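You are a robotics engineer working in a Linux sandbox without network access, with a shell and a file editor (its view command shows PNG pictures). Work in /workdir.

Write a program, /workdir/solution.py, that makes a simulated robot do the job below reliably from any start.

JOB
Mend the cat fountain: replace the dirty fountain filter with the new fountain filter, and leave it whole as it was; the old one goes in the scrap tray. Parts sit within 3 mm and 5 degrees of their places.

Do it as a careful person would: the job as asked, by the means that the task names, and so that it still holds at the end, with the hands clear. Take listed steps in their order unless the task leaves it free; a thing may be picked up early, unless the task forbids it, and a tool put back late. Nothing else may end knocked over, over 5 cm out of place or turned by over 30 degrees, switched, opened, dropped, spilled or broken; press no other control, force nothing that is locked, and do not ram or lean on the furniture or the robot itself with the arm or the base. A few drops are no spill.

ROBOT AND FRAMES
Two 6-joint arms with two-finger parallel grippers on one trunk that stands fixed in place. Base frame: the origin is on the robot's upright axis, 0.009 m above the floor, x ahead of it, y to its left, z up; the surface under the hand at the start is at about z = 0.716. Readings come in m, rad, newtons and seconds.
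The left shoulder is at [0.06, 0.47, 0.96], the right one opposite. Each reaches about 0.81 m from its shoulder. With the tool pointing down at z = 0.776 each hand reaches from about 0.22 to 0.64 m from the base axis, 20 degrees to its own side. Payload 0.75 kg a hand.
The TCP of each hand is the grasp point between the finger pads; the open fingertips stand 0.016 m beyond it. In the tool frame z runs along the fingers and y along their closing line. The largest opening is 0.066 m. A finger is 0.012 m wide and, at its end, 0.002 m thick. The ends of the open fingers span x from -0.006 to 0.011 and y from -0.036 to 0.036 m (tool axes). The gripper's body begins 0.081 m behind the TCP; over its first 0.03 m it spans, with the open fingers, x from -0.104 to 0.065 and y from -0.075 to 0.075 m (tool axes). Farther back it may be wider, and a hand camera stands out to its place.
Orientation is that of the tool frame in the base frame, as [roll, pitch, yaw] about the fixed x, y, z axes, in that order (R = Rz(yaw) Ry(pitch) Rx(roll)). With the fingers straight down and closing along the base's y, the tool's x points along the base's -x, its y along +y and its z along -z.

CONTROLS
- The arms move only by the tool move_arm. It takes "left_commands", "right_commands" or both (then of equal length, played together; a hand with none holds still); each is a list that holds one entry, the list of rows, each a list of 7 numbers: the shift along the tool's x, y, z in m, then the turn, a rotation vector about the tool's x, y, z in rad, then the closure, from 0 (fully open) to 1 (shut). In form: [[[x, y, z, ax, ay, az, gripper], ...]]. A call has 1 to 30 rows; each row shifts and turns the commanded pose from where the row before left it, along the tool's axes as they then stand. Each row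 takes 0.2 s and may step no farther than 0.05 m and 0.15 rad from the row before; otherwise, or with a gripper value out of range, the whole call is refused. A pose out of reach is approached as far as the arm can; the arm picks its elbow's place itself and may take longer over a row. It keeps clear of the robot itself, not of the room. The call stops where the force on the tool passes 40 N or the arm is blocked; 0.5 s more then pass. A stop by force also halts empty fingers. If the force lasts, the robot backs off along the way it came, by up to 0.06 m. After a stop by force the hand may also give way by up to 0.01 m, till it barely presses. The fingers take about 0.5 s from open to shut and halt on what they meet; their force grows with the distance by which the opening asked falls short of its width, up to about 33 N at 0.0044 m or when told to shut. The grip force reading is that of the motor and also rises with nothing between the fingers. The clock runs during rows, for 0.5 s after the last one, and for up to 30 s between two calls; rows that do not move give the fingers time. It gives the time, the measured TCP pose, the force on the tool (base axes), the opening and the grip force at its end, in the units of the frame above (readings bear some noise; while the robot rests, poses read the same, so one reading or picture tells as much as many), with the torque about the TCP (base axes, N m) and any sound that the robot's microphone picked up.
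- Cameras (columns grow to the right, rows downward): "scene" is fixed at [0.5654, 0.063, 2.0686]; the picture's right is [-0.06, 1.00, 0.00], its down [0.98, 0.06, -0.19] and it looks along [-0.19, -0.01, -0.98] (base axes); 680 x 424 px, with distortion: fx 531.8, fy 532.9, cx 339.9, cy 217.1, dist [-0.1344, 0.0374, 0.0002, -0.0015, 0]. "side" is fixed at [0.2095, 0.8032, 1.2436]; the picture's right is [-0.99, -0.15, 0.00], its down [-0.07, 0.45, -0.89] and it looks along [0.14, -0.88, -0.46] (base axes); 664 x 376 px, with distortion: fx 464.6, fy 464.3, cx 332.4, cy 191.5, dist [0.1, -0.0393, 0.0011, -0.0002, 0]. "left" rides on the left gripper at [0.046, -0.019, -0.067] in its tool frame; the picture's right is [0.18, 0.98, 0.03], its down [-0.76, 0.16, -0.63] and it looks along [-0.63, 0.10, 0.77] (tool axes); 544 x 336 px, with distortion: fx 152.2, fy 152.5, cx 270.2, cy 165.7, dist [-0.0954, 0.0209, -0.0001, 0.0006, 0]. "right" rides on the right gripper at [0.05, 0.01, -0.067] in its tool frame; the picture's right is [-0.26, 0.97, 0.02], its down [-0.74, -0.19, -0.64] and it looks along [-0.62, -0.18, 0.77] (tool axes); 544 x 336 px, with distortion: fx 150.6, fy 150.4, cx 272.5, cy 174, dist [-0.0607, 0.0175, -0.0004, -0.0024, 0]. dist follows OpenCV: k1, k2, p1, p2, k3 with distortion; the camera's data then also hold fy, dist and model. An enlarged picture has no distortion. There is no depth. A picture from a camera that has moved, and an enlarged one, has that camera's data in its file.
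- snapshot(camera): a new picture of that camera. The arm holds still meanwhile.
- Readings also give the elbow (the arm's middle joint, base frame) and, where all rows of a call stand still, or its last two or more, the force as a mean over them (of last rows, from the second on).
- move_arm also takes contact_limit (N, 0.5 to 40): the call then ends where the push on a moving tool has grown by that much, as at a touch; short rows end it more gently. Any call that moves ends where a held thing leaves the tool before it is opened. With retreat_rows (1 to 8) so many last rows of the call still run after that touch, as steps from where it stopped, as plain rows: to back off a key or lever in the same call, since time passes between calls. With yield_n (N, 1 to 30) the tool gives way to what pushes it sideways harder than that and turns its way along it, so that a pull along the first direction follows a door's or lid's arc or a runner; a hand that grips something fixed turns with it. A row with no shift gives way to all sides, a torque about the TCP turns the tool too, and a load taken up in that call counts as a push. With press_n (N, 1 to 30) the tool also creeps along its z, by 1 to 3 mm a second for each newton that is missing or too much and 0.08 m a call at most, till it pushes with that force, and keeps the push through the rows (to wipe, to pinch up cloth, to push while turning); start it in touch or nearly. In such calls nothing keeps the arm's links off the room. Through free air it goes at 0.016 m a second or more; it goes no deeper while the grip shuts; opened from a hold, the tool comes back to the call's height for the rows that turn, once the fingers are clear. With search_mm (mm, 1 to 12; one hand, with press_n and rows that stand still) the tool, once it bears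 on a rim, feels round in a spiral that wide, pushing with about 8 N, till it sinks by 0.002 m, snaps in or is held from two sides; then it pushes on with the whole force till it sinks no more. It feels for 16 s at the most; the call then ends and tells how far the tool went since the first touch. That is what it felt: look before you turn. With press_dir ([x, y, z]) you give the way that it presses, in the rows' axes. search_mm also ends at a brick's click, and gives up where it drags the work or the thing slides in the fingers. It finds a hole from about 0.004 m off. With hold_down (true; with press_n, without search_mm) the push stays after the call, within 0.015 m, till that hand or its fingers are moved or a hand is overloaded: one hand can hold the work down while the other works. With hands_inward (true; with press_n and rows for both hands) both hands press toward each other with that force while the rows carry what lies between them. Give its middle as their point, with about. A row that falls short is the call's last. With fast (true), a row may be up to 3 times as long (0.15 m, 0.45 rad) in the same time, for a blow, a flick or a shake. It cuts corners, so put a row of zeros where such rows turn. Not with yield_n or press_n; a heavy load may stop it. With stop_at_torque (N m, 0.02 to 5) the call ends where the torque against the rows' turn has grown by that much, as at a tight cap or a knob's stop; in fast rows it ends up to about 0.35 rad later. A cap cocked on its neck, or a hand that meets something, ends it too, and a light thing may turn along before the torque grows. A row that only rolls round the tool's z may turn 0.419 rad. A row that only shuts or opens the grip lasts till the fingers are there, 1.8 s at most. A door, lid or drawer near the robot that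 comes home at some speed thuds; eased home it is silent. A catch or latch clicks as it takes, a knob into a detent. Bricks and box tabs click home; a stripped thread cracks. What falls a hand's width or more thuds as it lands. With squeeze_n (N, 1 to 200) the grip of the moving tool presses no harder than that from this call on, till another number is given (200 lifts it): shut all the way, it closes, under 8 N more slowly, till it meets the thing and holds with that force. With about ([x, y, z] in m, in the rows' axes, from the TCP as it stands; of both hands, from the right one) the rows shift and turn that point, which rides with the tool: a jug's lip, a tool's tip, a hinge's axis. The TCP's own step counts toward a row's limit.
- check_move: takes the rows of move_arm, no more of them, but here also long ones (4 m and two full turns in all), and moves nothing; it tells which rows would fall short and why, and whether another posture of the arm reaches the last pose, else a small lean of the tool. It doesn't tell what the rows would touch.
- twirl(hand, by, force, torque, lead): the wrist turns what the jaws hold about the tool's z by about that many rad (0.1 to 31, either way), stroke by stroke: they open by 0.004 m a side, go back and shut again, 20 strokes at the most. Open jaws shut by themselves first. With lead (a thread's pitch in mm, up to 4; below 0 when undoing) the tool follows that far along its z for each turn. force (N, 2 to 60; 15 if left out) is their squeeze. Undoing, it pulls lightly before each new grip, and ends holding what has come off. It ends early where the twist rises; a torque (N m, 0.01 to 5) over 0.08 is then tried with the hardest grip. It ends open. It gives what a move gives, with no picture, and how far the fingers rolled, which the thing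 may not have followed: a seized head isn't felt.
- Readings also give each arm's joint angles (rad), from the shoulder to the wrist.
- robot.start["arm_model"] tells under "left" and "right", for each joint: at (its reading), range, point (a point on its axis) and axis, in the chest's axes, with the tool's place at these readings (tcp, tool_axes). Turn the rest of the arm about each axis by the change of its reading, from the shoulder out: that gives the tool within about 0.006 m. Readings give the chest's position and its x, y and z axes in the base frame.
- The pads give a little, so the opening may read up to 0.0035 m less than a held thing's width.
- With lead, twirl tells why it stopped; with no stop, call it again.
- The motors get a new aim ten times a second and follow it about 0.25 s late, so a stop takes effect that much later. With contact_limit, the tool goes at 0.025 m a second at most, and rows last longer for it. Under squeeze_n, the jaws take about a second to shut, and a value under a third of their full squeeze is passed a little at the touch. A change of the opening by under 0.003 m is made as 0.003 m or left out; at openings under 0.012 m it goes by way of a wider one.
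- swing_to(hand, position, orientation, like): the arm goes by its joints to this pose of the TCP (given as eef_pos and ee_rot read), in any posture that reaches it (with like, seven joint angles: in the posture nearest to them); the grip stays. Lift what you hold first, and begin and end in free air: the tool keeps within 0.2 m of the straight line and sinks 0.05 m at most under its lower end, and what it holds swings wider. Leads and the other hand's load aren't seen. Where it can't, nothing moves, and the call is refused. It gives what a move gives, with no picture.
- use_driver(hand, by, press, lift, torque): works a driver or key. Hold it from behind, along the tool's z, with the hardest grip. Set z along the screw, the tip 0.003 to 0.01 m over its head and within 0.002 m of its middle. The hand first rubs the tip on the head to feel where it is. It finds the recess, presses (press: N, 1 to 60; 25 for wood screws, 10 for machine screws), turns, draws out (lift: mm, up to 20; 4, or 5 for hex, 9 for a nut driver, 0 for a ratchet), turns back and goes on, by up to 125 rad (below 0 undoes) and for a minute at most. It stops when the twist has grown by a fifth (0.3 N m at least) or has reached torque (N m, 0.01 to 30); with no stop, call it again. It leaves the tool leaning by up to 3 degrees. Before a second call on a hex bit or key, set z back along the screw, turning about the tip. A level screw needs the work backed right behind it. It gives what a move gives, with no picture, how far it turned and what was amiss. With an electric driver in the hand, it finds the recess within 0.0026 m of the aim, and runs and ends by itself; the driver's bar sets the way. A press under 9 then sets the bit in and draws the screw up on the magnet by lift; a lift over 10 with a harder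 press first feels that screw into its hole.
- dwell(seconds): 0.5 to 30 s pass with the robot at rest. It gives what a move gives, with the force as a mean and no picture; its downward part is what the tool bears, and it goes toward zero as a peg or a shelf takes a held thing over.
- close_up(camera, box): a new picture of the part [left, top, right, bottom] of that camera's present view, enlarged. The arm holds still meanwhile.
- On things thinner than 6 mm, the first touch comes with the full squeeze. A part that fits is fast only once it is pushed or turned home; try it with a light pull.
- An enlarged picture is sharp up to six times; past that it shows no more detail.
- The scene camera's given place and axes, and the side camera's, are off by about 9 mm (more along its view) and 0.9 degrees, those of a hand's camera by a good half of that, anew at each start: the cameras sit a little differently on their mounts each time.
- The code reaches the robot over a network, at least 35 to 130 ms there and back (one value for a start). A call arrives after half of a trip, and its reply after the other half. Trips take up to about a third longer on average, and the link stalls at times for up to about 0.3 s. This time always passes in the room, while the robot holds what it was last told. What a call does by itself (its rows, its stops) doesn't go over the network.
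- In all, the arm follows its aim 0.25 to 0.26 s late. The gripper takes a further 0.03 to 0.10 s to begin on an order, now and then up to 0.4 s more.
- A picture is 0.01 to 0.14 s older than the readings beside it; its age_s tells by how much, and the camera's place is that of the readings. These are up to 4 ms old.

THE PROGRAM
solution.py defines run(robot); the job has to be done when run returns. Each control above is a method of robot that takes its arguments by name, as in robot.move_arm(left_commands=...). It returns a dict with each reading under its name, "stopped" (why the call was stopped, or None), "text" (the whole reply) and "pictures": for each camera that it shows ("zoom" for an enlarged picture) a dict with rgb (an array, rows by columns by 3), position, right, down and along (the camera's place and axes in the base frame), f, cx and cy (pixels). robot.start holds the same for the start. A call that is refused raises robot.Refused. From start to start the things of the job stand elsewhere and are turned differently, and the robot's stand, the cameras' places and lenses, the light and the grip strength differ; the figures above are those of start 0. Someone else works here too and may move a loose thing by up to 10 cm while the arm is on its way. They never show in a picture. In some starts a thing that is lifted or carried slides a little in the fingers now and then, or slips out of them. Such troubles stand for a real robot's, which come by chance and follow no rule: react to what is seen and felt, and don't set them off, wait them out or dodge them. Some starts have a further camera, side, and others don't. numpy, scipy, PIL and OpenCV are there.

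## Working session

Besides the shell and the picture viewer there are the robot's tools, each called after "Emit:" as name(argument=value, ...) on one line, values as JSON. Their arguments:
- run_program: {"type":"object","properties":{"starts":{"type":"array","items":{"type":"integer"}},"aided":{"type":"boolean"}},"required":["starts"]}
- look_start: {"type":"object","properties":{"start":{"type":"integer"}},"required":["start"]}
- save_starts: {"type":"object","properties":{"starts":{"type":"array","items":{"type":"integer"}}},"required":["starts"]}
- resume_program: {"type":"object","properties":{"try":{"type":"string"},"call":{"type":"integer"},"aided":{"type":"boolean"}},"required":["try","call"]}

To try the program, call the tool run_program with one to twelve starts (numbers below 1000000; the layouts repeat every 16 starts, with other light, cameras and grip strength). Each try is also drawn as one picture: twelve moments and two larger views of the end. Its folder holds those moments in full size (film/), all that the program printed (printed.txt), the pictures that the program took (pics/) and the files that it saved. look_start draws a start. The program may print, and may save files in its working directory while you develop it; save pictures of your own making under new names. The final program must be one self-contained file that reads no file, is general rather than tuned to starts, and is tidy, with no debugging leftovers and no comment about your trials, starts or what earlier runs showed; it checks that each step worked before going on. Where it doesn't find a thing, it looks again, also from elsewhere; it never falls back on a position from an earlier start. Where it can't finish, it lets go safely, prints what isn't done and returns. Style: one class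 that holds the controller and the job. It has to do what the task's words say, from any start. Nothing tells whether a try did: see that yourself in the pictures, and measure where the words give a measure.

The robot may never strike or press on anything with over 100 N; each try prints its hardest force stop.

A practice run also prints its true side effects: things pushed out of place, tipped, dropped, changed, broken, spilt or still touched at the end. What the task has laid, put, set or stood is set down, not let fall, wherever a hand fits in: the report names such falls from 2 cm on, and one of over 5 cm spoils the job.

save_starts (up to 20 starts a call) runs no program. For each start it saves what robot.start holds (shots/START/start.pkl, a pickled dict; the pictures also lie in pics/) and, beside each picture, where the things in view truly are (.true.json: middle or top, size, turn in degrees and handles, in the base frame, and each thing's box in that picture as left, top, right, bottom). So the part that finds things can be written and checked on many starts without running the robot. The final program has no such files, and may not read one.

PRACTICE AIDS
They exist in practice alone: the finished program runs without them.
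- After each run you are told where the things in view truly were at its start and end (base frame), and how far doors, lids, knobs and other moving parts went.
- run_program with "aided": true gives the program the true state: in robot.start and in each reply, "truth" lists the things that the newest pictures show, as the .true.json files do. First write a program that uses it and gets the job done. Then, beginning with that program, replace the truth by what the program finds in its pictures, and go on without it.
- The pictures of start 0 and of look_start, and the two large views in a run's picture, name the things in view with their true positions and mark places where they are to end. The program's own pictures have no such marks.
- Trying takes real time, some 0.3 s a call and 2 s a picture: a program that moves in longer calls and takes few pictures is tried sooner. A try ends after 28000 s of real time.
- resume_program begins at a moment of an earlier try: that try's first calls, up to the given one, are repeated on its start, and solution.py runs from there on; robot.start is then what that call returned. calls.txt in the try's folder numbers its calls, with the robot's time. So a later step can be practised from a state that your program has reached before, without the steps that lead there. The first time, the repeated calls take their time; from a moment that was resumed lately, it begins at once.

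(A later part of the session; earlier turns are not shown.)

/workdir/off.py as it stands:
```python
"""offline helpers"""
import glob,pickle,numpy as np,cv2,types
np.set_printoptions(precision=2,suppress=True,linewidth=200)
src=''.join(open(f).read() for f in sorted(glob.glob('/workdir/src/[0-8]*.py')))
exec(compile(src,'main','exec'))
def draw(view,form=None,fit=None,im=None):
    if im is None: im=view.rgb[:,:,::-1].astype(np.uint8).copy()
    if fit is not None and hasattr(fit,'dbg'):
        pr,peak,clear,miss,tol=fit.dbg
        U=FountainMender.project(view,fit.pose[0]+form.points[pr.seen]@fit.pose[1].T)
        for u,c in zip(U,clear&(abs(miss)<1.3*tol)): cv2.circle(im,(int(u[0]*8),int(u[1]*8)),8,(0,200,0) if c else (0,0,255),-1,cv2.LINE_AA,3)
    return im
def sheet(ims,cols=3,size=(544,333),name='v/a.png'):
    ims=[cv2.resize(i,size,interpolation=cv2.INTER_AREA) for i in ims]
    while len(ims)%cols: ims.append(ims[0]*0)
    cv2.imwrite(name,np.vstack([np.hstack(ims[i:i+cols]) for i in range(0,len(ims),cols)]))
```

```bash
cd /workdir && cat src/50_job.py; cat dev.py e9.py; cat ov.sh lg.sh
```

```text
    # ------------------------------------------------------------------ finding the things

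    def lookouts(self, thing):
        """Ever new views in which to seek a thing, each with the middle and the radius of the search."""
        self.park_both()
        if thing.pose:
            centre = np.r_[thing.pose[0][:2], self.table]
            yield self.look("scene", centre + (0.14 + thing.radius) * AROUND), centre, 0.14
        yield self.look("scene"), np.array([0.42, 0, self.table]), 0.55
        for arm in self.arms.values():
            for side in (0.25, 0.05):
                centre = arm.mirror * [0.42, -side, self.table]
                azimuth = bearing(arm.shoulder - centre)
                self.travel(arm, centre + 0.1 * heading(azimuth) + 0.25 * UP, attitude(azimuth, 0))
                yield self.look(arm.name), centre, 0.22
            self.park(arm)

    def find(self, thing):
        """Seek a thing from above, then from the hands.  A part that was seen before may have tumbled."""
        form = self.form_of(thing)
        tumbled = thing.pose and any(thing is part for part in self.parts)
        attitudes, rises, tilt = (TILTS, (0, 0.07), 0.1) if tumbled else (TILTS[:1], (0,), 0.02)
        for view, centre, radius in self.lookouts(thing):
            for guess in self.search(view, form, centre, radius, attitudes, rises, 3):
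                near = self.look(view.camera, placed(form.points * [1.6, 1.6, 1], guess))
                fit = self.match(near, form, guess, 0.025, 0.03, tilt)
                if fit.support > 0.6 and fit.share > 0.4 and self.has_its_colour(near, thing, fit.pose):
                    return self.note_place(thing, view.place, *fit.pose)
        if not thing.pose:
            raise RuntimeError(f"the {thing.name} is nowhere to be seen")

    def has_its_colour(self, view, thing, pose):
        """The two filters have one shape, but the dirty one is brown."""
        if thing.form is not FILTER:
            return True
        pixels = self.project(view, placed(FILTER.points * [0.8, 0.8, 1], pose))
        red, _, blue = np.median(self.sample(view.rgb, pixels), axis=0)
        return (blue < 0.8 * red) == (thing is self.dirty)

    def note_place(self, thing, camera, origin, rotation):
        """Take a pose seen from afar for what it nearly is: upright, on the table or on the pipe."""
        if not self.basin.pose:
            self.table = origin[2]
        if tilt_of(rotation) < UPRIGHT:
            rotation = self.upright(thing, rotation)
            if origin[2] < self.table + 0.02:
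                origin = origin + (origin - camera) * (self.table - origin[2]) / (origin - camera)[2]
            elif hasattr(thing, "seat"):
                thing.on_pipe = np.linalg.norm((origin - self.seat_of(thing)[0]) * [1, 1, 0.5]) < 0.014
        thing.pose = origin, rotation

    def upright(self, thing, rotation):
        """The upright attitude nearest to a thing's last one that looks like rotation."""
        yaw, period = yaw_of(thing.pose[1]) if thing.pose else 0.0, self.form_of(thing).period
        return turn(UP * (yaw + wrap(yaw_of(rotation) - yaw, period) if period else yaw))

    def survey(self, stray=None):
        """Find all things anew, first a part that may have gone astray, and map the table."""
        if stray:
            stray.pose, stray.on_pipe = self.pose_of(stray), False
            self.find(stray)
        for thing in self.things:
            if thing is not stray and not thing.on_pipe:
                self.find(thing)
        self.park_both()
        views = [self.look(camera) for camera in ("scene", *HANDS)]
        self.map_table(views)
        if not self.scene_shift.any():
            self.calibrate_scene()
            views[0].place += self.scene_shift
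            self.map_table(views)

    def calibrate_scene(self):
        """Correct the scene camera's place by where a hand's camera sees the fountain."""
        plan, origin = self.plan(self.spout, None), self.basin.pose[0]
        self.hover(plan.arm, *self.grip_pose(self.spout, self.seat_of(self.spout), plan.azimuth, plan.lean))
        self.observe(plan.arm, self.basin, 0.06)
        self.scene_shift, self.table = self.basin.pose[0] - origin, self.basin.pose[0][2]
        for thing in (self.fresh, self.tray):
            thing.pose = thing.pose[0] + self.scene_shift, thing.pose[1]

    def observe(self, arm, thing, radius=0.0, tilt=0.04, support=0.55):
        """Measure a thing, and what the hand holds, with the hand's camera.

        An upright thing also tells by how much the hand truly leans."""
        thing = self.basin if thing.on_pipe else thing
        form = self.form_of(thing)
        view = self.look_past_load(arm, placed(form.points, thing.pose) + (radius + 0.008) * AROUND[:, None])
        fit = self.match(view, form, thing.pose, radius, max(0.008, 0.4 * radius), tilt)
        if fit.support < support:
            raise RuntimeError(f"the {thing.name} is not seen as it should be")
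        origin, rotation = fit.pose
        level = turn_onto(rotation[:, 2], UP)
        if tilt_of(thing.pose[1]) < UPRIGHT and tilt_of(level @ arm.skew) < 0.17:
            position = self.tool_pose(arm)[0]
            arm.skew = level @ arm.skew
            origin, rotation = position + level @ (origin - position), self.upright(thing, rotation)
        thing.pose = origin, rotation

    def load_pose(self, arm):
        position, rotation = self.tool_pose(arm)
        return position + rotation @ arm.hold[0], rotation @ arm.hold[1]

    def note_hold(self, arm, pose):
        position, rotation = self.tool_pose(arm)
        arm.hold = rotation.T @ (pose[0] - position), rotation.T @ pose[1]

    def unload(self, arm):
        arm.load.pose, arm.load = self.load_pose(arm), None

    def look_past_load(self, arm, clouds=()):
        """A view that holds the clouds of points and the load, whose seat in the fingers it measures."""
        if not arm.load:
            return self.look(arm.name, np.vstack(clouds))
        outline = placed(arm.load.form.points * [1.15, 1.15, 1], self.load_pose(arm))
        view = self.look(arm.name, np.vstack([*clouds, outline]))
        self.track_load(arm, view)
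        return view

    def track_load(self, arm, view):
        """Follow the load where it slides or swings between the fingers."""
        form, pose = arm.load.form, self.load_pose(arm)
        fit = self.fit(view, form, pose, [0.002] * 3 + [0.05, 0.05, 0.05 if form.period else 0.001], 0.006)
        if fit.support < 0.75:
            grip = pose[0] + arm.load.grip * pose[1][:, 2]
            swings = [turn(angle * self.tool_pose(arm)[1][:, 1]) for angle in (0, -0.2, 0.2, -0.4, 0.4)]
            fits = [self.match(view, form, (grip + swing @ (pose[0] - grip), swing @ pose[1]), 0.01, 0.005, 0.06)
                    for swing in swings]
            fit = max(fit, *fits, key=lambda fit: fit.support)
        if fit.support > 0.5:
            self.note_hold(arm, fit.pose)
        view.screens.append((form, self.load_pose(arm)))

    def observe_tip(self, arm):
        """Correct the fountain's place by the tip of its pipe, if that shows in the bore of the load."""
        form, pose = arm.load.form, self.load_pose(arm)
        view = self.look(arm.name, placed(form.points[apart(form.points, (0, 0)) < 0.022], pose))
        view.screens.append((form, pose))
        guesses = self.basin.pose[0] + np.vstack([0.002 * AROUND, 0.005 * heading(np.arange(6) * np.pi / 3)])
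        fits = [self.fit(view, TIP, (guess, np.eye(3)), [0.0015, 0.0015, 0.0003] + [0.001] * 3, 0.003)
                for guess in guesses]
        fit = max(fits, key=lambda fit: fit.support * fit.share)
        seen = fit.support > 0.55 and fit.share > 0.4
        if seen:
            self.basin.pose = fit.pose[0], self.basin.pose[1]
        return seen

    # ------------------------------------------------------------------ handling parts

    @staticmethod
    def grip_pose(part, pose, azimuth, lean):
        origin, axis = pose[0], pose[1][:, 2]
        rotation = turn_onto(UP, axis) @ attitude(azimuth, lean)
        return origin + part.grip * axis - rotation @ part.pad, rotation

    def tool_for(self, arm, origin, azimuth):
        """The tool pose at which the load stands upright at origin."""
        rotation = self.tool_pose(arm)[1]
        rotation = turn_onto(rotation @ arm.hold[1][:, 2], UP) @ rotation
        rotation = turn((azimuth - bearing(np.cross(UP, rotation[:, 1]))) * UP) @ rotation
        return origin - rotation @ arm.hold[0], rotation

    def hover(self, arm, position, rotation):
        self.travel(arm, np.r_[position[:2], self.table + CRUISE], rotation)

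    def steer(self, arm, go, goal, look, tolerance):
        """go() to goal() and look(), again and again until the hand is there."""
        for _ in range(6):
            go(arm, *goal(), 0.06)
            look()
            miss = self.tool_pose(arm)[0] - goal()[0]
            if apart(miss, (0, 0)) < tolerance and abs(miss[2]) < max(tolerance, 0.002):
                return
        if np.linalg.norm(miss) > 0.005:
            raise RuntimeError(f"the {arm.name} hand does not get to its place")

    def hold_down(self, arm, other_pose):
        """Press the fountain onto the table with the fingertips."""
        offset, rotation = self.plan_hold(arm, placed(HAND, other_pose))
        seen = self.basin.pose
        self.set_jaws(arm, 0.05)
        self.hover(arm, self.basin.pose[0] + 1.8 * offset, rotation)
        self.observe(arm, self.basin, 0.025)
        for height in (0.03, 0.008):
            self.arrive(arm, self.basin.pose[0] + offset + (self.basin.height + height) * UP, rotation)
            self.observe(arm, self.basin)
        if not self.sink(arm, 0.03, 0.006):
            raise RuntimeError("the fingers do not meet the cover")
        self.move(arm, self.tool_pose(arm)[0], rotation, 0.03, push=-15 * UP)
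        arm.pressing, self.basin.pose = True, seen

    def let_up(self, arm):
        position, rotation = self.tool_pose(arm)
        arm.pressing = False
        self.move(arm, position, rotation, push=-3 * UP)
        self.move(arm, position + 0.03 * UP - 0.05 * rotation[:, 2], rotation, 0.06)

    def pull_off(self, arm):
        """Pull ever harder on the spout until it is free of the pipe."""
        position, rotation = self.tool_pose(arm)
        self.sounds = ""
        for force in (4, 7, 10, 13, 16, 20, 24, 28):
            self.move(arm, position, rotation, push=force * UP)
            if "pop" in self.sounds or self.tool_pose(arm)[0][2] > position[2] + 0.008:
                break
        if "pop" not in self.sounds:
            view = self.look(arm.name, placed(WHOLE.points, self.basin.pose))
            cover, spout = (self.match(view, part.form, self.seat_of(part), 0.01, 0.01, 0.04).pose[0][2] - part.seat
                            for part in (self.cover, self.spout))
            if spout < cover + 0.004:
                self.move(arm, position, rotation, push=UP)
                raise RuntimeError("the spout does not come off")
        arm.load, self.spout.on_pipe = self.spout, False
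        self.move(arm, position + 0.03 * UP, rotation, 0.05)

    def take(self, part, plan):
        arm, helper = plan.arm, self.other(plan.arm)
        tight = part is self.spout and part.on_pipe

        def goal(height=0.0):
            pose = self.pose_of(part)
            position, rotation = self.grip_pose(part, pose, plan.azimuth, plan.lean)
            return position + height * pose[1][:, 2], rotation

        self.hover(arm, *goal())
        self.observe(arm, part, 0.03)
        if tight:
            self.hold_down(helper, goal())
        self.steer(arm, self.move, lambda: goal(0.03), lambda: self.observe(arm, part, 0.015), 0.008)
        self.steer(arm, self.move, goal, lambda: self.observe(arm, part), 0.0018)
        self.set_jaws(arm, 0)
        if abs(self.opening(arm) - part.width) > 0.004:
            raise RuntimeError(f"the fingers missed the {part.name}")
        self.note_hold(arm, self.pose_of(part))
        arm.hold[0][1] -= arm.hold[0][1] + part.grip * arm.hold[1][1, 2]
        if tight:
            self.pull_off(arm)
            self.let_up(helper)
            self.park(helper)
        arm.load, part.on_pipe = part, False

    def carry(self, arm, plan):
        """Lift the load higher than the pipe and take it, upright, over its goal."""
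        height = self.table + PIPE_TOP + 0.02
        origin, rotation = self.load_pose(arm)
        lift = height + arm.load.radius * np.sin(tilt_of(rotation)) - origin[2]
        self.move(arm, self.tool_pose(arm)[0] + lift * UP, None, 0.05)
        self.look_past_load(arm)
        self.move(arm, *self.tool_for(arm, np.r_[plan.goal[0][:2], height], plan.end_azimuth))
        self.look_past_load(arm)

    def release(self, arm):
        self.move(arm, self.tool_pose(arm)[0] - 0.001 * UP, None, push=np.zeros(3))
        self.set_jaws(arm, FULL_OPENING)
        self.move(arm, self.tool_pose(arm)[0] + 0.04 * UP, None, 0.05)

    def set_down(self, arm, plan):
        """Stand the load on the table or in the tray."""
        part, place = arm.load, plan.goal[0]
        self.move(arm, *self.tool_for(arm, place + 0.05 * UP, plan.end_azimuth), 0.08)
        self.look_past_load(arm)
        self.arrive(arm, *self.tool_for(arm, place + 0.036 * UP, plan.end_azimuth))
        landed = self.sink(arm, 0.024, 0.008) or self.sink(arm, 0.036)
        self.say('LANDED', (self.load_pose(arm)[0] - place) * 1e3)  # DEV
        if not landed or self.load_pose(arm)[0][2] > place[2] + 0.015:
            self.bare[apart(CELLS, place) < part.radius] = False
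            raise RuntimeError(f"the place for the {part.name} is not free")
        self.unload(arm)
        self.release(arm)
        self.observe(arm, part, 0.01)
        if tilt_of(part.pose[1]) > UPRIGHT:
            raise RuntimeError(f"the {part.name} does not stand level")

    def off_seat(self, arm):
        return self.load_pose(arm)[0] - self.seat_of(arm.load)[0]

    def aim_at_pipe(self, arm):
        """Measure the fountain by all that the load leaves in sight."""
        if arm.load is self.cover:
            self.look_past_load(arm)
        else:
            self.observe(arm, self.basin, tilt=0.03 if arm.load is self.spout else 0.005, support=0.45)
        if arm.load is not self.spout:
            self.observe_tip(arm)

    def thread(self, arm, azimuth):
        """Lower the load over the pipe.  Where it catches on top of it, lift it and aim anew."""
        part, correction = arm.load, np.zeros(3)
        mouth = PIPE_TOP - (0.006 if part is self.cover else 0.0)
        for attempt in range(10):
            aside = 0.0006 * (attempt // 2) ** 0.5 * heading(2.4 * attempt)
            offset = correction + aside + (mouth + 0.004) * UP
            self.steer(arm, self.arrive, lambda: self.tool_for(arm, self.basin.pose[0] + offset, azimuth),
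                       lambda: self.aim_at_pipe(arm), 0.0006)
            caught = self.sink(arm, 0.012)
            if part is not self.spout and not self.observe_tip(arm) and caught:
                break
            self.say('IN', self.off_seat(arm) * 1e3, aside * 1e3)  # DEV
            correction[:2] += np.clip(0.6 * (aside - self.off_seat(arm))[:2], -0.001, 0.001)
            if not caught:
                self.sink(arm, self.off_seat(arm)[2] + 0.02)
            self.say('HEIGHT', self.off_seat(arm) * 1e3)  # DEV
            if self.off_seat(arm)[2] < min(0.6 * (mouth - part.seat), 0.01) or "snap" in self.sounds:
                return
            rise = mouth + 0.006 - part.seat - self.off_seat(arm)[2]
            self.move(arm, self.tool_pose(arm)[0] + rise * UP, None, 0.04, push=np.zeros(3))
        raise RuntimeError(f"the {part.name} does not go onto the pipe")

    def leave_on_pipe(self, arm):
        """Press the load home if it is the spout, let go, and see that the fountain looks right."""
        part = arm.load
        self.basin.pose = self.basin.pose[0] + self.off_seat(arm) * [1, 1, 0], self.basin.pose[1]
        self.unload(arm)
        part.on_pipe = True
        if part is self.spout:
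            position, rotation = self.tool_pose(arm)
            for force in (4, 8, 12, 16, 20, 24):
                if "snap" not in self.sounds:
                    self.move(arm, position, rotation, push=-force * UP)
            self.move(arm, self.tool_pose(arm)[0], rotation, push=-UP)
        self.release(arm)
        self.observe(arm, self.basin, 0.015, support=0.65)
        if part is self.spout and "snap" not in self.sounds:
            raise RuntimeError("the spout did not snap home")

    def settle_cover(self, plan, height, skew):
        """While the cover's lip rides on the rim of the basin, lift the cover a little and turn it."""
        arm, limit = plan.arm, 0.0055
        for angle in (0.2, -0.2, -0.1, 0.2, None):
            proud = self.basin.pose[0][2] - height + self.cover.radius * tilt_of(arm.skew @ skew.T)
            self.say('PROUD %.1f' % (proud * 1e3))  # DEV
            if proud < limit:
                return
            if angle is None:
                raise RuntimeError("the cover does not lie flat")
            limit, plan.azimuth = max(limit, proud - 0.0025), plan.end_azimuth - angle / 2
            self.take(self.cover, plan)
            arm.skew = skew
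            self.move(arm, self.tool_pose(arm)[0] + 0.008 * UP, None, 0.03, push=np.zeros(3))
            self.arrive(arm, *self.tool_for(arm, self.load_pose(arm)[0] - 0.004 * UP, plan.azimuth + angle))
            self.sink(arm, 0.027)
            self.leave_on_pipe(arm)

    def put_on(self, arm, plan):
        part, self.sounds = arm.load, ""
        self.thread(arm, plan.end_azimuth)
        height, skew = self.basin.pose[0][2], arm.skew
        self.leave_on_pipe(arm)
        if part is self.cover:
            self.settle_cover(plan, height, skew)

    def transfer(self, part, target):
        """Take a part to the fountain, to the tray, or (None) to a free place on the table."""
        plan = self.plan(part, target)
        arm = plan.arm
        self.park(self.other(arm))
        self.set_jaws(arm, FULL_OPENING)
        if target:  # the load will hide it, so it is measured with the empty hand
            self.hover(arm, *self.grip_pose(part, plan.goal, plan.end_azimuth, plan.lean))
            self.observe(arm, target, 0.03)
            plan.goal = self.goal_of(part, target)
        skew = arm.skew
        if part.on_pipe:
            part.taken_by = plan
        self.take(part, plan)
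        if target:
            arm.skew = skew
        self.carry(arm, plan)
        (self.put_on if target is self.basin else self.set_down)(arm, plan)
        if target is self.tray:
            self.observe(arm, self.tray, 0.02)
            if np.abs((part.pose[0] - self.tray.pose[0]) @ self.tray.pose[1]).max() > 0.022:
                raise RuntimeError("the dirty filter is not in the tray")

    # ------------------------------------------------------------------ the job

    def let_go(self):
        """Set down what is still held, and take both hands away."""
        for arm in sorted(self.arms.values(), key=lambda arm: (bool(arm.load), not arm.pressing)):
            if arm.pressing:
                self.let_up(arm)
            if arm.load:
                arm.load.pose = self.load_pose(arm)
                plan = self.plan(arm.load, None)
                self.carry(arm, plan)
                self.set_down(arm, plan)
            self.set_jaws(arm, FULL_OPENING)
            self.park(arm)

    def prepare(self, again):
        if again:
            self.let_go()
        for arm in self.arms.values():
            self.calibrate_eye(arm)
        self.survey()

    def step(self, part, target, again):
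        """One step of the job; after a mishap, from wherever the things have got to."""
        if again:
            self.let_go()
            self.survey(part)
            origin, rotation = part.pose
            if target and not part.on_pipe and (tilt_of(rotation) > UPRIGHT or origin[2] > self.table + 0.015):
                self.transfer(part, None)
        self.transfer(part, target)

    def succeeds(self, action, *arguments):
        try:
            action(*arguments)
            return True
        except (RuntimeError, self.robot.Refused) as mishap:
            print(f"Mishap: {mishap}.")
            self.say('MISHAP', mishap)  # DEV
            return False

    def mend(self):
        steps = [("find the things", self.prepare),
                 ("take off the spout", self.step, self.spout, None),
                 ("take off the cover", self.step, self.cover, None),
                 ("put the dirty filter in the tray", self.step, self.dirty, self.tray),
                 ("put in the new filter", self.step, self.fresh, self.basin),
                 ("put the cover back", self.step, self.cover, self.basin),
                 ("put the spout back", self.step, self.spout, self.basin)]
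        while steps and any(self.succeeds(*steps[0][1:], attempt > 0) for attempt in range(ATTEMPTS)):
            del steps[0]
        if not any(self.succeeds(self.let_go) for _ in range(ATTEMPTS)):
            steps.append(("take the hands away",))
        print("Not done: " + ", ".join(step[0] for step in steps) + "." if steps else "The fountain is mended.")

# ---------------------------------------------------------------- development only
import pickle
np.set_printoptions(precision=1,suppress=True,linewidth=200)
class Dev(FountainMender):
    def __init__(s,robot):
        s.views=[]; s.raw=[]; s.T={}; s.lines=[]; s.tag=''
        FountainMender.__init__(s,robot); s.truth(robot.start)
    def truth(s,o):
        if o.get('truth'): s.T.update({k['name']:k for k in o['truth']})
    def say(s,*a): s.lines.append('%.1f '%s.readings['time']+' '.join(str(x) for x in a))
    def make_view(s,camera,picture):
        v=FountainMender.make_view(s,camera,picture)
        if picture is not s.robot.start['pictures'].get(camera):
            v.n=len(s.views); v.tag=s.tag; v.fits=[]; s.views.append(v); v.time=s.readings['time']
            if camera in HANDS: v.tool=s.tool_pose(s.arms[camera])
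        return v
    def fit(s,view,form,pose,spread,reach):
        r=FountainMender.fit(s,view,form,pose,spread,reach)
        name=[k for k,v in globals().items() if v is form]
        if hasattr(view,'fits'): view.fits.append(Record(name=name[0] if name else '?',form=form,pose=pose,spread=spread,reach=reach,r=r))
        return r
    def move(s,arm,position,rotation=None,*a,**k):
        p0,R0=s.tool_pose(arm)
        r=FountainMender.move(s,arm,position,rotation,*a,**k); p,R=s.tool_pose(arm)
        s.say('  mv',arm.name[0],'by',(position-p0)*1e3,'err',(p-position)*1e3,'%.1f'%np.degrees(np.linalg.norm(turn_vector(R@(R0 if rotation is None else rotation).T))),'F',s.force(arm),'w %.1f'%(s.opening(arm)*1e3),k.get('push',''),s.readings['stopped'] or '',s.heard())
        return r
    def set_jaws(s,arm,o,*a,**k):
        p0=s.tool_pose(arm)[0]; r=FountainMender.set_jaws(s,arm,o,*a,**k)
        s.say('  jaws',arm.name[0],'w %.1f'%(s.opening(arm)*1e3),s.readings[arm.name+'_grasp_force'],'moved',(s.tool_pose(arm)[0]-p0)*1e3,'F',s.force(arm),s.readings['stopped'] or '',s.heard()); return r
    def heard(s): return ' '.join(l for l in s.readings['text'].split('\n') if not l.startswith(('right','chest','left','time')))
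    def send(s,arm,poses):
        r=FountainMender.send(s,arm,poses); s.raw.append((arm.name,s.inverse(arm,*arm.aim),s.joints(arm),{k:v for k,v in s.readings.items() if k not in('pictures','truth','arm_model')})); return r
    def travel(s,arm,p,R):
        FountainMender.travel(s,arm,p,R); s.say('  travel',arm.name[0],'err',(s.read_pose(arm)[0]-p)*1e3,'q',s.joints(arm),s.heard())
    def observe(s,arm,thing,*a,**k):
        t=s.basin if thing.on_pipe else thing; p=t.pose[0]
        try: return FountainMender.observe(s,arm,thing,*a,**k)
        finally: v=s.views[-1]; s.say('see',v.n,*['%s %.2f/%.2f'%(f.name,f.r.support,f.r.share) for f in v.fits],'d',(t.pose[0]-p)*1e3,'skew',np.degrees(turn_vector(arm.skew))[:2])
    def observe_tip(s,arm):
        p=s.basin.pose[0]; r=FountainMender.observe_tip(s,arm); v=s.views[-1]
        v.fits=sorted(v.fits,key=lambda f:f.r.support*f.r.share)[-1:]; s.say('tip',v.n,*['%.2f/%.2f'%(f.r.support,f.r.share) for f in v.fits],'d',(s.basin.pose[0]-p)*1e3); return r
    def track_load(s,arm,view,*a):
        h=arm.hold; r=FountainMender.track_load(s,arm,view,*a); g=arm.hold[0]+arm.hold[1][:,2]*arm.load.grip
        n=len(view.fits); view.fits=sorted(view.fits,key=lambda f:f.r.support)[-1:]; s.say('load',view.n,'%.2f/%.2f'%(view.fits[-1].r.support,view.fits[-1].r.share),'WIDE'*(n>1),'grip-pad',(g-arm.load.pad)*1e3,'turn',np.degrees(np.cross(h[1][:,2],arm.hold[1][:,2]))); return r
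    def plan(s,part,target,*a):
        p=FountainMender.plan(s,part,target,*a); s.tag=part.name
        s.say('PLAN',part.name,p.arm.name,'cost %.1f'%p.cost,np.degrees([p.lean,wrap(p.azimuth),wrap(p.end_azimuth)]),p.goal[0]*1e3); return p
    def find(s,thing):
        n=len(s.views); s.tag='find '+thing.name; r=FountainMender.find(s,thing)
        s.say('FIND',thing.name,'views',n,len(s.views)-1,'%.2f'%max([f.r.support for f in s.views[-1].fits]+[0]),thing.pose[0]*1e3,'tilt %.0f'%np.degrees(tilt_of(thing.pose[1])),thing.on_pipe); return r
    def spy(s,P,r=0.06):
        cam='side' if 'side' in s.robot.start['pictures'] else 'scene'
        w=FountainMender.make_view(s,cam,s.robot.start['pictures'][cam]); u=s.project(w,P); h=r*w.f/np.linalg.norm(P-w.place); H,W=w.rgb.shape[:2]
        u=np.clip(u,[h,h],[W-h,H-h])
        o=s.robot.close_up(camera=cam,box=[int(u[0]-h),int(u[1]-h),int(u[0]+h),int(u[1]+h)]); s.truth(o); v=s.make_view(cam,o['pictures']['zoom']); v.tag='spy '+s.tag; return v
    def tr(s,n):
        t=[v for k,v in s.T.items() if n in k][0]; return np.r_[t['centre'][:2],t['foot_top_z'][0]],t
    def save(s):
        open('log.txt','w').write('\n'.join(s.lines)+'\n')
        for v in s.views: v.rgb=v.rgb.astype(np.uint8)
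        pickle.dump(s.views,open('views.pkl','wb')); pickle.dump((s.raw,s.arms),open('raw.pkl','wb'))
def run(robot):
    s=Dev(robot)
    try: main(s)
    except RuntimeError as e: s.say('TROUBLE',e); print(e)
    finally: s.save()
def main(s):
    s.mend(); s.spy(s.basin.pose[0]+.08*UP,.1)
#!/bin/sh
for r in "$@"; do echo "== $r"; ./lg.sh $r | grep -E "PLAN|MISHAP|HEIGHT|PROUD|WIDE|heard|FIND.*(True|tilt [1-9])" | sed 's/ mv .*heard/ heard/; s/PLAN //' | cut -c1-${W:-75} | tr '\n' ';'; echo; done
#!/bin/sh
# lg.sh run from to
sed 's/  */ /g; s/\[ /[/g' runs/$1/log.txt | awk -v a=${2:-0} -v b=${3:-99999} '$1>=a && $1<=b' | cut -c1-${4:-170}
```

```bash
cd /workdir && ls runs | tail -8; ./lg.sh 019_start0 270 400 150 | head -120
```

```text
016_start0
016_start1
017_start1
018_start0
018_start1
019_start0
019_start1
019_start5
276.7 travel l err [-2.9 1.1 0.5] q [1.1 0.8 1. -0.4 1.4 -1.4] 
276.7 see 61 FILLED 0.79/0.91 FILLED 0.83/0.91 FILLED 0.81/0.91 d [4.2 0. 2.6] skew [-2.2 0.8]
281.5 travel l err [1. 2.2 -1.6] q [0.3 0. 2.2 -0.5 0.9 -1.3] 
281.5 see 62 COVER 0.80/0.93 COVER 0.53/0.93 COVER 0.81/0.93 d [-1.3 0.1 -0.3] skew [-2. -2.2]
284.7 mv l by [-2.3 -2.1 -111.2] err [5.4 0.3 1.8] 0.9 F [-9.1 3.1 6. ] w 66.0 
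284.7 see 63 COVER 0.88/0.84 COVER 0.87/0.84 COVER 0.88/0.84 d [0.8 -0.1 0.1] skew [-1.8 -2.3]
286.4 mv l by [-4.7 -0.4 -31.7] err [4. 0.4 -0.4] 0.6 F [-10.3 3.5 11.5] w 66.0 
286.4 see 64 COVER 0.87/0.73 COVER 0.87/0.73 d [0. -0.1 -0.1] skew [-1.8 -2.3]
287.6 mv l by [-3.9 -0.5 0.3] err [2. 0.3 -0.4] 0.5 F [11. -2.4 -6.9] w 66.0 
287.6 see 65 COVER 0.86/0.74 COVER 0.88/0.74 d [-1. -0.1 0.2] skew [-1.8 -2.3]
288.9 mv l by [-3.1 -0.3 0.5] err [1.1 -0.1 -0.4] 0.2 F [12.9 -3.3 -4.9] w 65.8 
288.9 see 66 COVER 0.88/0.73 COVER 0.89/0.73 d [-1.2 -0.4 0. ] skew [-1.7 -2.3]
290.2 mv l by [-2.3 -0.3 0.5] err [-0.6 0.2 -0.6] 0.3 F [12.5 -3.2 -6.5] w 66.0 
290.2 see 67 COVER 0.86/0.73 COVER 0.87/0.73 d [-1. -0.4 -0.1] skew [-1.7 -2.3]
291.6 jaws l w 41.1 33.0 moved [-0.7 0.6 0. ] F [6.9 0.4 -0.3] 
295.1 mv l by [0. 0. 126.] err [-2.3 -0.5 -0.8] 0.8 F [-1.8 0.2 -11.4] w 40.9 
295.1 load 68 0.89/0.64 grip-pad [-0.7 0.1 -0.6] turn [-0.1 0.1 -0. ]
299.7 mv l by [28. -409.3 -3.9] err [-4.8 -0.9 -2.9] 1.0 F [-11.8 24.8 -2.3] w 40.9 
299.7 load 69 0.86/0.64 grip-pad [-0.8 0.1 -0.4] turn [-0.1 0. -0.1]
301.1 mv l by [7.1 3.2 -9.8] err [-6.1 2.3 -5.4] 1.0 F [3.9 -5.6 3.3] w 40.9 
302.5 load 70 0.82/0.64 grip-pad [-0.9 0.1 -0.3] turn [-0. 0.1 -0. ]
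302.5 tip 71 0.57/1.00 d [-0.7 3.7 0. ]
304.0 mv l by [4.5 1.5 10.2] err [-2.7 -1.8 -1.7] 0.7 F [6.8 -11.3 -8.7] w 40.9 
305.4 load 72 0.80/0.64 grip-pad [-0.9 0.1 -0.5] turn [-0. 0. -0.]
305.4 tip 73 0.67/1.00 d [-0.4 0.9 0. ]
306.9 mv l by [4.4 0.3 10. ] err [-1.2 1.8 -2.3] 0.5 F [1.5 -3.1 -8.1] w 40.9 
308.5 load 74 0.84/0.64 grip-pad [-0.9 0.1 -0.4] turn [0. -0. 0.]
308.5 tip 75 0.57/1.00 d [0.6 0.4 -0. ]
309.9 mv l by [3.6 -0. 10.3] err [-1.7 1.1 -1.5] 0.6 F [-2.4 2.9 -10.3] w 40.9 
311.4 load 76 0.80/0.64 grip-pad [-0.8 0.1 -0.4] turn [-0. -0.1 -0. ]
311.4 tip 77 0.62/1.00 d [0.1 -0.2 -0. ]
312.9 mv l by [4.4 0.9 10.2] err [-1.1 1.1 -0.9] 0.5 F [-1.5 1.9 -10.2] w 40.9 
314.4 load 78 0.82/0.64 grip-pad [-0.8 0. -0.4] turn [-0.1 0. -0. ]
314.4 tip 79 0.65/1.00 d [-0.5 -0.4 -0. ]
315.9 mv l by [4.7 1.2 10.3] err [-1.4 1.2 -1.5] 0.3 F [-2.1 2.8 -10.1] w 40.9 
317.3 load 80 0.84/0.64 grip-pad [-0.8 0.1 -0.5] turn [0. -0.2 0. ]
317.3 tip 81 0.72/1.00 d [0.2 0.7 -0. ]
319.9 tip 82 0.52/1.00 d [0. 0. 0.]
319.9 MISHAP the cover does not go onto the pipe
321.2 jaws r w 66.0 0.2 moved [0. 0. 0.] F [10.4 -1.9 5. ] 
321.2 PLAN cover left cost 2.9 [24. 29.4 68.7] [410. 400. 712.1]
322.7 mv l by [0. 0. 23.5] err [-1.5 2.4 -2.4] 0.9 F [-1.4 3.7 -10.7] w 40.9 
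322.7 load 83 0.82/0.64 grip-pad [-0.8 0.1 -0.4] turn [-0. -0. -0.]
326.7 mv l by [6.9 348.4 2. ] err [2.7 1.5 0.6] 0.4 F [12.9 -8.3 -5.3] w 40.9 
326.7 load 84 0.90/0.64 grip-pad [-0.8 0.1 -0.7] turn [0.1 -0.1 0.1]
328.8 mv l by [-2.7 -1.5 -77.9] err [1.8 2.7 -2. ] 0.3 F [4.6 -2. 4.8] w 40.9 
328.8 load 85 0.90/0.64 grip-pad [-0.8 0.1 -0.7] turn [-0. 0. -0.]
330.1 mv l by [1.9 -1.5 -2.6] err [4.6 -2.1 0.2] 0.5 F [-12.1 4.6 4.3] w 40.9 
338.8 LANDED [0.2 2.5 6.2]
339.8 mv l by [0. 0. -1.] err [-0.1 -0.1 1.1] 0.0 F [-1.4 -2.6 9.9] w 41.0 [0. 0. 0.] 
341.1 jaws l w 65.5 0.0 moved [1. 0.5 0.7] F [1.1 -1.3 8.5] 
342.9 mv l by [0. 0. 40.] err [5. -0.8 2.9] 0.3 F [-3.7 1.8 -9.2] w 66.0 
342.9 see 86 COVER 0.85/0.85 COVER 0.86/0.84 COVER 0.88/0.85 d [-9. 5.3 -0.3] skew [-2.2 -2.3]
344.3 jaws l w 66.0 0.1 moved [0.8 -0.4 0.9] F [-3.6 3.4 -9.7] 
346.1 mv l by [0. 0. 98.3] err [2. -0.5 2.8] 0.5 F [-2.2 1. -8.8] w 66.0 
349.4 travel l err [-1.1 1.1 4.7] q [-0.2 -0.5 1.9 0. 1.7 -1.5] 
349.4 FIND cover views 87 88 0.83 [401.4 404.5 712.1] tilt 0 False
349.4 FIND fountain views 89 90 0.88 [406. 41. 712.1] tilt 0 False
349.4 FIND scrap tray views 91 92 1.00 [471.6 -129.5 712.1] tilt 0 False
349.4 FIND flower spout views 93 94 1.00 [496.5 190.6 736.1] tilt 0 False
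363.4 travel l err [-4.3 0.3 3.1] q [0.6 -0.1 2. 0. 1.2 -0. ] 
367.8 travel l err [-2.9 -0. -1.1] q [0.9 0.3 1.4 0. 1.4 0. ] 
367.8 FIND dirty filter views 95 108 0.98 [453. -160.2 712.1] tilt 0 False
373.9 travel l err [-0.5 0. 4.1] q [-0.2 -0.5 1.9 0. 1.7 -1.4] 
373.9 PLAN cover left cost 4.1 [24. 69.2 22.6] [406. 41. 781.1]
375.6 jaws l w 66.0 0.0 moved [-0.3 0.3 -0.2] F [10.3 0.9 5.8] 
381.2 travel l err [-1.6 2.8 -2.9] q [1.1 0.8 1. -0.4 1.4 -1.4] 
381.2 see 112 FILLED 0.84/0.90 FILLED 0.82/0.90 FILLED 0.81/0.90 d [3.2 -0.2 1.4] skew [-2.2 0.6]
385.6 travel l err [0.2 0.4 -2.7] q [0.5 0.2 2.1 -0.5 1. -1.2] 
385.6 see 113 COVER 0.83/0.93 COVER 0.85/0.93 COVER 0.85/0.93 d [-0.8 2. 6.1] skew [-2.2 -1.9]
388.7 mv l by [-1. 1.6 -109.9] err [2.2 -0.1 -0.1] 0.2 F [-9.9 5.7 5.5] w 66.0 
388.7 see 114 COVER 0.88/0.84 COVER 0.87/0.84 COVER 0.89/0.84 d [-0.1 0.4 -0.1] skew [-1.8 -2.2]
390.4 mv l by [-2.4 0.5 -29.9] err [0.9 -0.9 -0.7] 0.3 F [-11. 4.1 9.3] w 66.0 
390.4 see 115 COVER 0.87/0.73 COVER 0.87/0.73 d [-0.1 -0.2 -0.3] skew [-1.8 -2.3]
391.9 jaws l w 40.9 32.7 moved [1.2 -0.3 0.1] F [-12.5 5.8 8.2] 
395.3 mv l by [0. 0. 125.8] err [-0.8 0.2 -3.7] 0.1 F [-1.6 0.5 -12.1] w 40.9 
395.3 load 116 0.85/0.64 grip-pad [0.3 0.1 -0.4] turn [-0.1 0.1 -0. ]
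399.7 mv l by [3.3 -362.1 -1.1] err [-4.6 1.4 -1.7] 0.5 F [-9.6 18.7 -1.1] w 40.9 
399.7 load 117 0.85/0.64 grip-pad [0.3 0.1 -0.1] turn [-0.1 0.1 -0.1]
```

```bash
cd /workdir && cat show.py crop.py; cat e12.py; cat ed.py
```

```text
import sys
from off import *
V=pickle.load(open(sys.argv[1]+'/views.pkl','rb'))
sel=eval('np.r_['+sys.argv[2]+']') if len(sys.argv)>2 else range(len(V))
cols=int(sys.argv[3]) if len(sys.argv)>3 else 4; w=int(sys.argv[4]) if len(sys.argv)>4 else 400
ims=[]
for i in sel:
    if i>=len(V): continue
    v=V[i]; im=draw(v)
    if len(sys.argv)<=5:
        for f in v.fits: draw(v,f.form,f.r,im)
    cv2.putText(im,f'{v.n} {v.camera} {v.tag} '+' '.join('%.2f'%f.r.support for f in v.fits),(4,18),0,.6,(0,255,255),2); ims.append(im)
sheet(ims,cols,(w,int(w*.612)))
"""crop.py run:idx,... cols size : views cropped to their best fit"""
import sys
from off import *
ims=[]; C={}
for a in sys.argv[1].split(','):
    r,i=a.split(':'); V=C.setdefault(r,None) or pickle.load(open(f'runs/{r}/views.pkl','rb')); C[r]=V
    v=V[int(i)]; f=max([f for f in v.fits if f.name==v.fits[-1].name],key=lambda f:f.r.support)
    U=FountainMender.project(v,placed(f.form.points,f.r.pose)); c=(U.min(0)+U.max(0))/2; h=np.ptp(U,axis=0).max()*float(sys.argv[4] if len(sys.argv)>4 else .55); n=int(sys.argv[3]); k=n/2/h
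    im=cv2.warpAffine(draw(v),np.array([[k,0,n/2-k*c[0]],[0,k,n/2-k*c[1]]]),(n,n),flags=cv2.INTER_CUBIC)
    pr,peak,clear,miss,tol=f.r.dbg
    for u,g in zip((U[pr.seen]-c)*k+n/2,clear&(abs(miss)<1.3*tol)): cv2.circle(im,(int(u[0]*8),int(u[1]*8)),8,(0,200,0) if g else (0,0,255),-1,cv2.LINE_AA,3)
    cv2.putText(im,f'{a} {f.name} {f.r.support:.2f}',(4,18),0,.5,(0,255,255),1); ims.append(im)
sheet(ims,int(sys.argv[2]),(n,n))
def main(s):
    plan0=s.plan
    def plan(part,target):
        p=plan0(part,target)
        if part is s.cover and target is s.basin: p.end_azimuth+=np.radians(11)
        if part is s.spout and target is s.basin: p.end_azimuth+=np.radians(20)
        return p
    s.plan=plan; s.mend(); s.spy(s.basin.pose[0]+.08*UP,.1)
def rep(p,a,b):
    s=open(p).read(); assert s.count(a)==1,(p,a,s.count(a)); open(p,'w').write(s.replace(a,b))
def between(p,a,b,new):
    s=open(p).read(); i=s.index(a); j=s.index(b,i) if b else len(s); open(p,'w').write(s[:i]+new+s[j:])
H,S,M,V,P,J='src/00_head.py','src/10_shapes.py','src/20_motion.py','src/30_vision.py','src/40_plan.py','src/50_job.py'
```

```bash
cd /workdir && python3 show.py runs/019_start0 70,71,73,75,77,79,81,82 4 480; ./lg.sh 019_start0 400 520 150 | grep -vE " mv | load " | head -70
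```

```text
402.6 tip 119 0.60/1.00 d [-1. 3.3 0. ]
405.6 tip 121 0.62/0.75 d [-0.4 1. -0. ]
408.7 tip 123 0.68/1.00 d [0. -0.6 0. ]
411.6 tip 125 0.62/1.00 d [0.4 -0.4 -0. ]
414.6 tip 127 0.63/1.00 d [0.6 0.9 -0. ]
417.6 tip 129 0.68/1.00 d [-0.5 0.2 0. ]
420.1 tip 130 0.70/1.00 d [1.5 0.5 -0. ]
420.1 IN [-0.9 1.5 33.6] [0. 0. 0.]
420.1 HEIGHT [-0.9 1.5 33.6]
424.0 tip 132 0.63/1.00 d [-0.9 -0.2 -0. ]
426.9 tip 134 0.58/1.00 d [-0.8 -0.7 0. ]
430.0 tip 136 0.52/1.00 d [0. 0. 0.]
432.9 tip 138 0.65/1.00 d [-0. 0. 0.]
436.3 tip 140 0.60/1.00 d [0.2 0. 0. ]
439.4 tip 142 0.63/1.00 d [0.8 0.4 -0. ]
441.9 tip 143 0.63/1.00 d [-0.7 -0.9 0. ]
441.9 IN [-0.3 1.3 33.6] [-0. 0. 0.]
441.9 HEIGHT [-0.3 1.3 33.6]
445.8 tip 145 0.67/1.00 d [-0.1 -0.5 0. ]
448.7 tip 147 0.52/1.00 d [0. 0. 0.]
451.7 tip 149 0.55/1.00 d [0. 0. 0.]
454.7 tip 151 0.55/1.00 d [0. 0. 0.]
457.6 tip 153 0.65/1.00 d [0. 0.1 -0. ]
460.6 tip 155 0.94/0.58 d [0. 0. 0.]
463.1 tip 156 0.65/1.00 d [2.9 -4.3 0. ]
463.1 IN [-2.1 3.1 33.2] [0.1 -0.6 0. ]
463.1 HEIGHT [-2.1 3.1 33.2]
467.2 tip 158 0.72/1.00 d [0.2 -0.5 0. ]
470.3 tip 160 0.67/1.00 d [-0.1 0.3 0. ]
473.6 tip 162 0.68/1.00 d [0.7 -2.5 0. ]
476.8 tip 164 0.68/1.00 d [-0.6 2.2 0. ]
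479.9 tip 166 0.67/1.00 d [-0.3 0.6 0. ]
483.1 tip 168 0.63/1.00 d [0.2 0. 0. ]
487.7 tip 169 0.82/1.00 d [0.3 -0.1 -0. ]
487.7 IN [0.6 0.3 21.7] [0.4 0.5 0. ]
494.2 HEIGHT [-0.6 -0. 9. ]
496.5 jaws l w 65.5 0.1 moved [-1. 2. 0.] F [4.9 -9.5 7. ] 
498.4 see 170 COVERED 0.87/0.83 COVERED 0.88/0.84 COVERED 0.88/0.84 d [-0.6 -0.5 6.7] skew [-5.6 -2.2]
498.4 PROUD 13.4
501.2 travel l err [-1.3 3.4 -4.2] q [1. 0.8 1. -0.4 1.4 -1.5] 
501.2 see 171 COVERED 0.80/0.86 COVERED 0.78/0.87 COVERED 0.81/0.87 d [0.8 -0.7 -0.5] skew [-5.5 -1.9]
503.1 see 172 COVERED 0.85/0.82 COVERED 0.86/0.82 COVERED 0.86/0.82 d [-0.3 1.1 0.6] skew [-5.6 -2.3]
504.9 see 173 COVERED 0.86/0.70 COVERED 0.87/0.70 d [-1.3 1.7 -0.8] skew [-5.5 -2.3]
506.4 jaws l w 40.1 32.8 moved [0.2 -0.4 -0.5] F [-11.6 21.7 2.7] 
515.1 jaws l w 65.2 0.1 moved [0.1 0.7 0.4] F [6.6 -9.8 9.6] 
516.9 see 174 COVERED 0.85/0.82 COVERED 0.86/0.83 COVERED 0.88/0.83 d [-5.7 5.5 -3.8] skew [-3.1 -0.6]
516.9 PROUD 4.4
516.9 PLAN flower spout left cost 4.7 [24. -82.6 -107.1] [399.6 56.1 811.9]
518.3 jaws l w 65.8 0.1 moved [0. 0. 0.1] F [-1.5 4. -7.8] 
```

View /workdir/v/a.png

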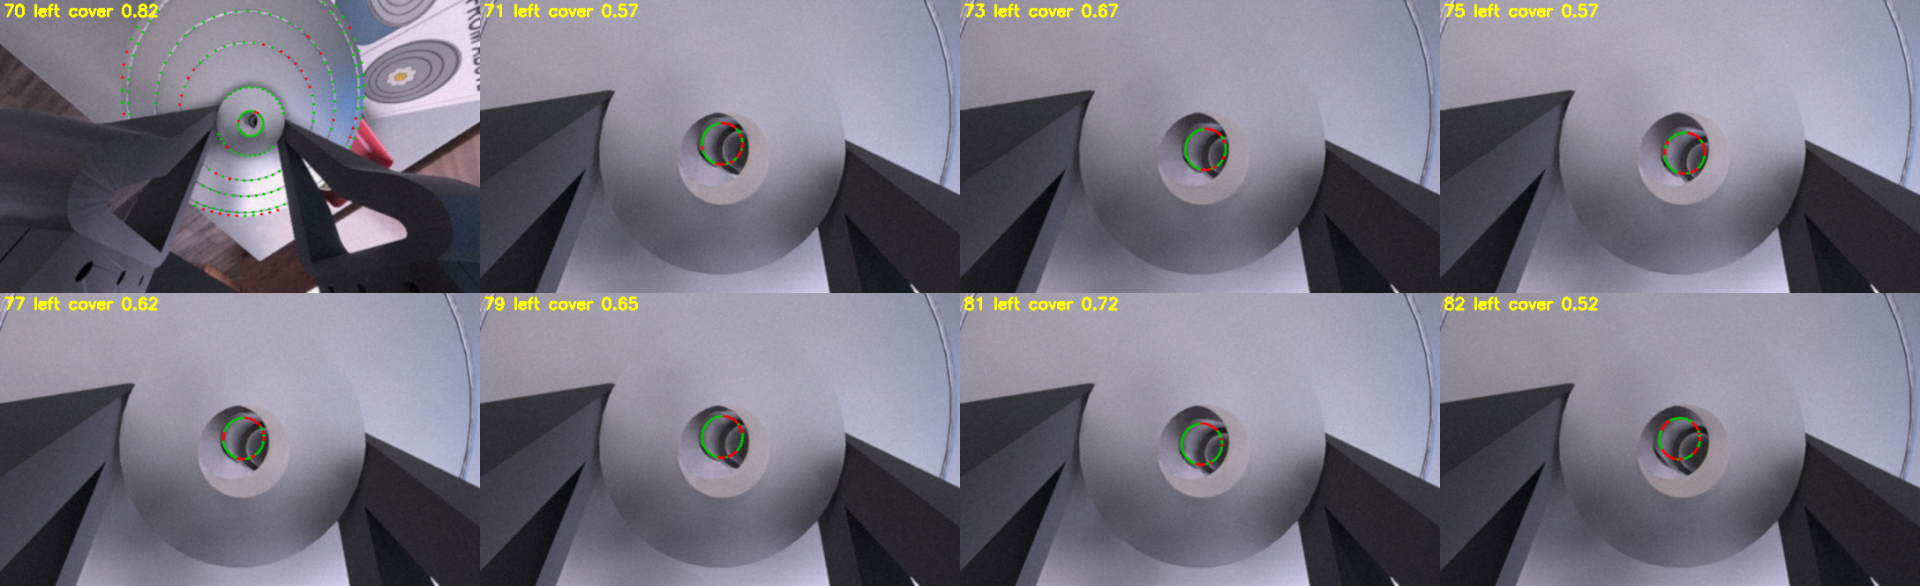

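```bash
cd /workdir && cat off.py; ./lg.sh 019_start5 150 520 150 | grep -E " tip | IN |HEIGHT|MISHAP|PLAN" | tr '\n' ';' | cut -c1-4500
```

```text
"""offline helpers"""
import glob,pickle,numpy as np,cv2,types
np.set_printoptions(precision=2,suppress=True,linewidth=200)
src=''.join(open(f).read() for f in sorted(glob.glob('/workdir/src/[0-8]*.py')))
exec(compile(src,'main','exec'))
def draw(view,form=None,fit=None,im=None):
    if im is None: im=view.rgb[:,:,::-1].astype(np.uint8).copy()
    if fit is not None and hasattr(fit,'dbg'):
        pr,peak,clear,miss,tol=fit.dbg
        U=FountainMender.project(view,fit.pose[0]+form.points[pr.seen]@fit.pose[1].T)
        for u,c in zip(U,clear&(abs(miss)<1.3*tol)): cv2.circle(im,(int(u[0]*8),int(u[1]*8)),8,(0,200,0) if c else (0,0,255),-1,cv2.LINE_AA,3)
    return im
def sheet(ims,cols=3,size=(544,333),name='v/a.png'):
    ims=[cv2.resize(i,size,interpolation=cv2.INTER_AREA) for i in ims]
    while len(ims)%cols: ims.append(ims[0]*0)
    cv2.imwrite(name,np.vstack([np.hstack(ims[i:i+cols]) for i in range(0,len(ims),cols)]))
182.1 PLAN new filter left cost 4.2 [24. -100.8 -118.9] [352.1 -13.5 752.6];218.3 tip 46 0.61/0.52 d [-0.3 1.2 0. ];221.3 tip 48 0.76/0.42 d [-0.7 1. 0. ];224.2 tip 50 0.74/0.45 d [-0.7 1.1 -0. ];227.0 tip 52 0.68/0.52 d [-0.4 1.2 0. ];229.8 tip 54 0.71/0.52 d [-0.7 1. 0. ];232.7 tip 56 0.71/0.63 d [-0.8 1.1 0. ];237.2 tip 57 0.70/1.00 d [-0.9 1.4 -0. ];237.2 IN [-0. -2. 58.4] [0. 0. 0.];258.7 HEIGHT [0. -2.8 0.5];263.6 PLAN cover left cost 3.9 [24. 93.5 2.9] [357.1 -15. 789.7];305.0 tip 69 0.55/0.73 d [0. 0. 0.];308.1 tip 71 0.47/0.72 d [0. 0. 0.];311.1 tip 73 0.73/0.50 d [-1.9 -7. 0. ];313.9 tip 75 0.81/0.60 d [-4.6 0.6 0. ];316.7 tip 77 0.62/0.75 d [0.2 -5.7 0. ];319.5 tip 79 0.58/0.75 d [1.7 -3.1 0. ];322.0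 tip 80 0.55/0.92 d [0. 0. 0.];322.0 MISHAP the cover does not go onto the pipe;323.3 PLAN cover left cost 3.8 [24. 10.9 93.2] [340. 590. 724.1];356.4 PLAN cover left cost 3.9 [24. 91.8 1.2] [357.1 -14.9 793.1];392.4 tip 105 0.48/1.00 d [0. 0. 0.];395.4 tip 107 0.46/0.68 d [0. 0. 0.];398.4 tip 109 0.47/0.72 d [0. 0. 0.];401.2 tip 111 0.49/0.72 d [0. 0. 0.];404.6 tip 112 0.33/1.00 d [0. 0. 0.];404.6 MISHAP the cover does not go onto the pipe;405.9 PLAN cover left cost 6.0 [24. 12. 30.9] [405. 190. 724.1];438.7 PLAN cover left cost 4.7 [24. 30. 0.1] [357. -14.9 793.1];470.2 tip 138 0.51/0.65 d [0. 0. 0.];473.0 tip 140 0.48/0.70 d [0. 0. 0.];475.9 tip 142 0.64/0.55 d [1.2 -7.2 0. ];478.7 tip 144 0.78/0.60 d [-1.9 -5.9 0. ];481.6 tip 146 0.62/1.00 d [-0.8 -3. 0.1];484.4 tip 148 0.53/0.85 d [0. 0. 0.];486.9 tip 149 0.57/0.88 d [-0.2 -1.4 0. ];486.9 IN [0.1 0.7 32.7] [0. 0. 0.];486.9 HEIGHT [0.1 0.7 32.7];490.6 tip 151 0.53/1.00 d [0. 0. 0.];493.5 tip 153 0.55/1.00 d [0. 0. 0.];496.9 tip 154 0.54/0.77 d [0. 0. 0.];496.9 MISHAP the cover does not go onto the pipe;498.2 PLAN cover left cost 3.8 [24. 11. 93.2] [340. 590. 724.1];
```

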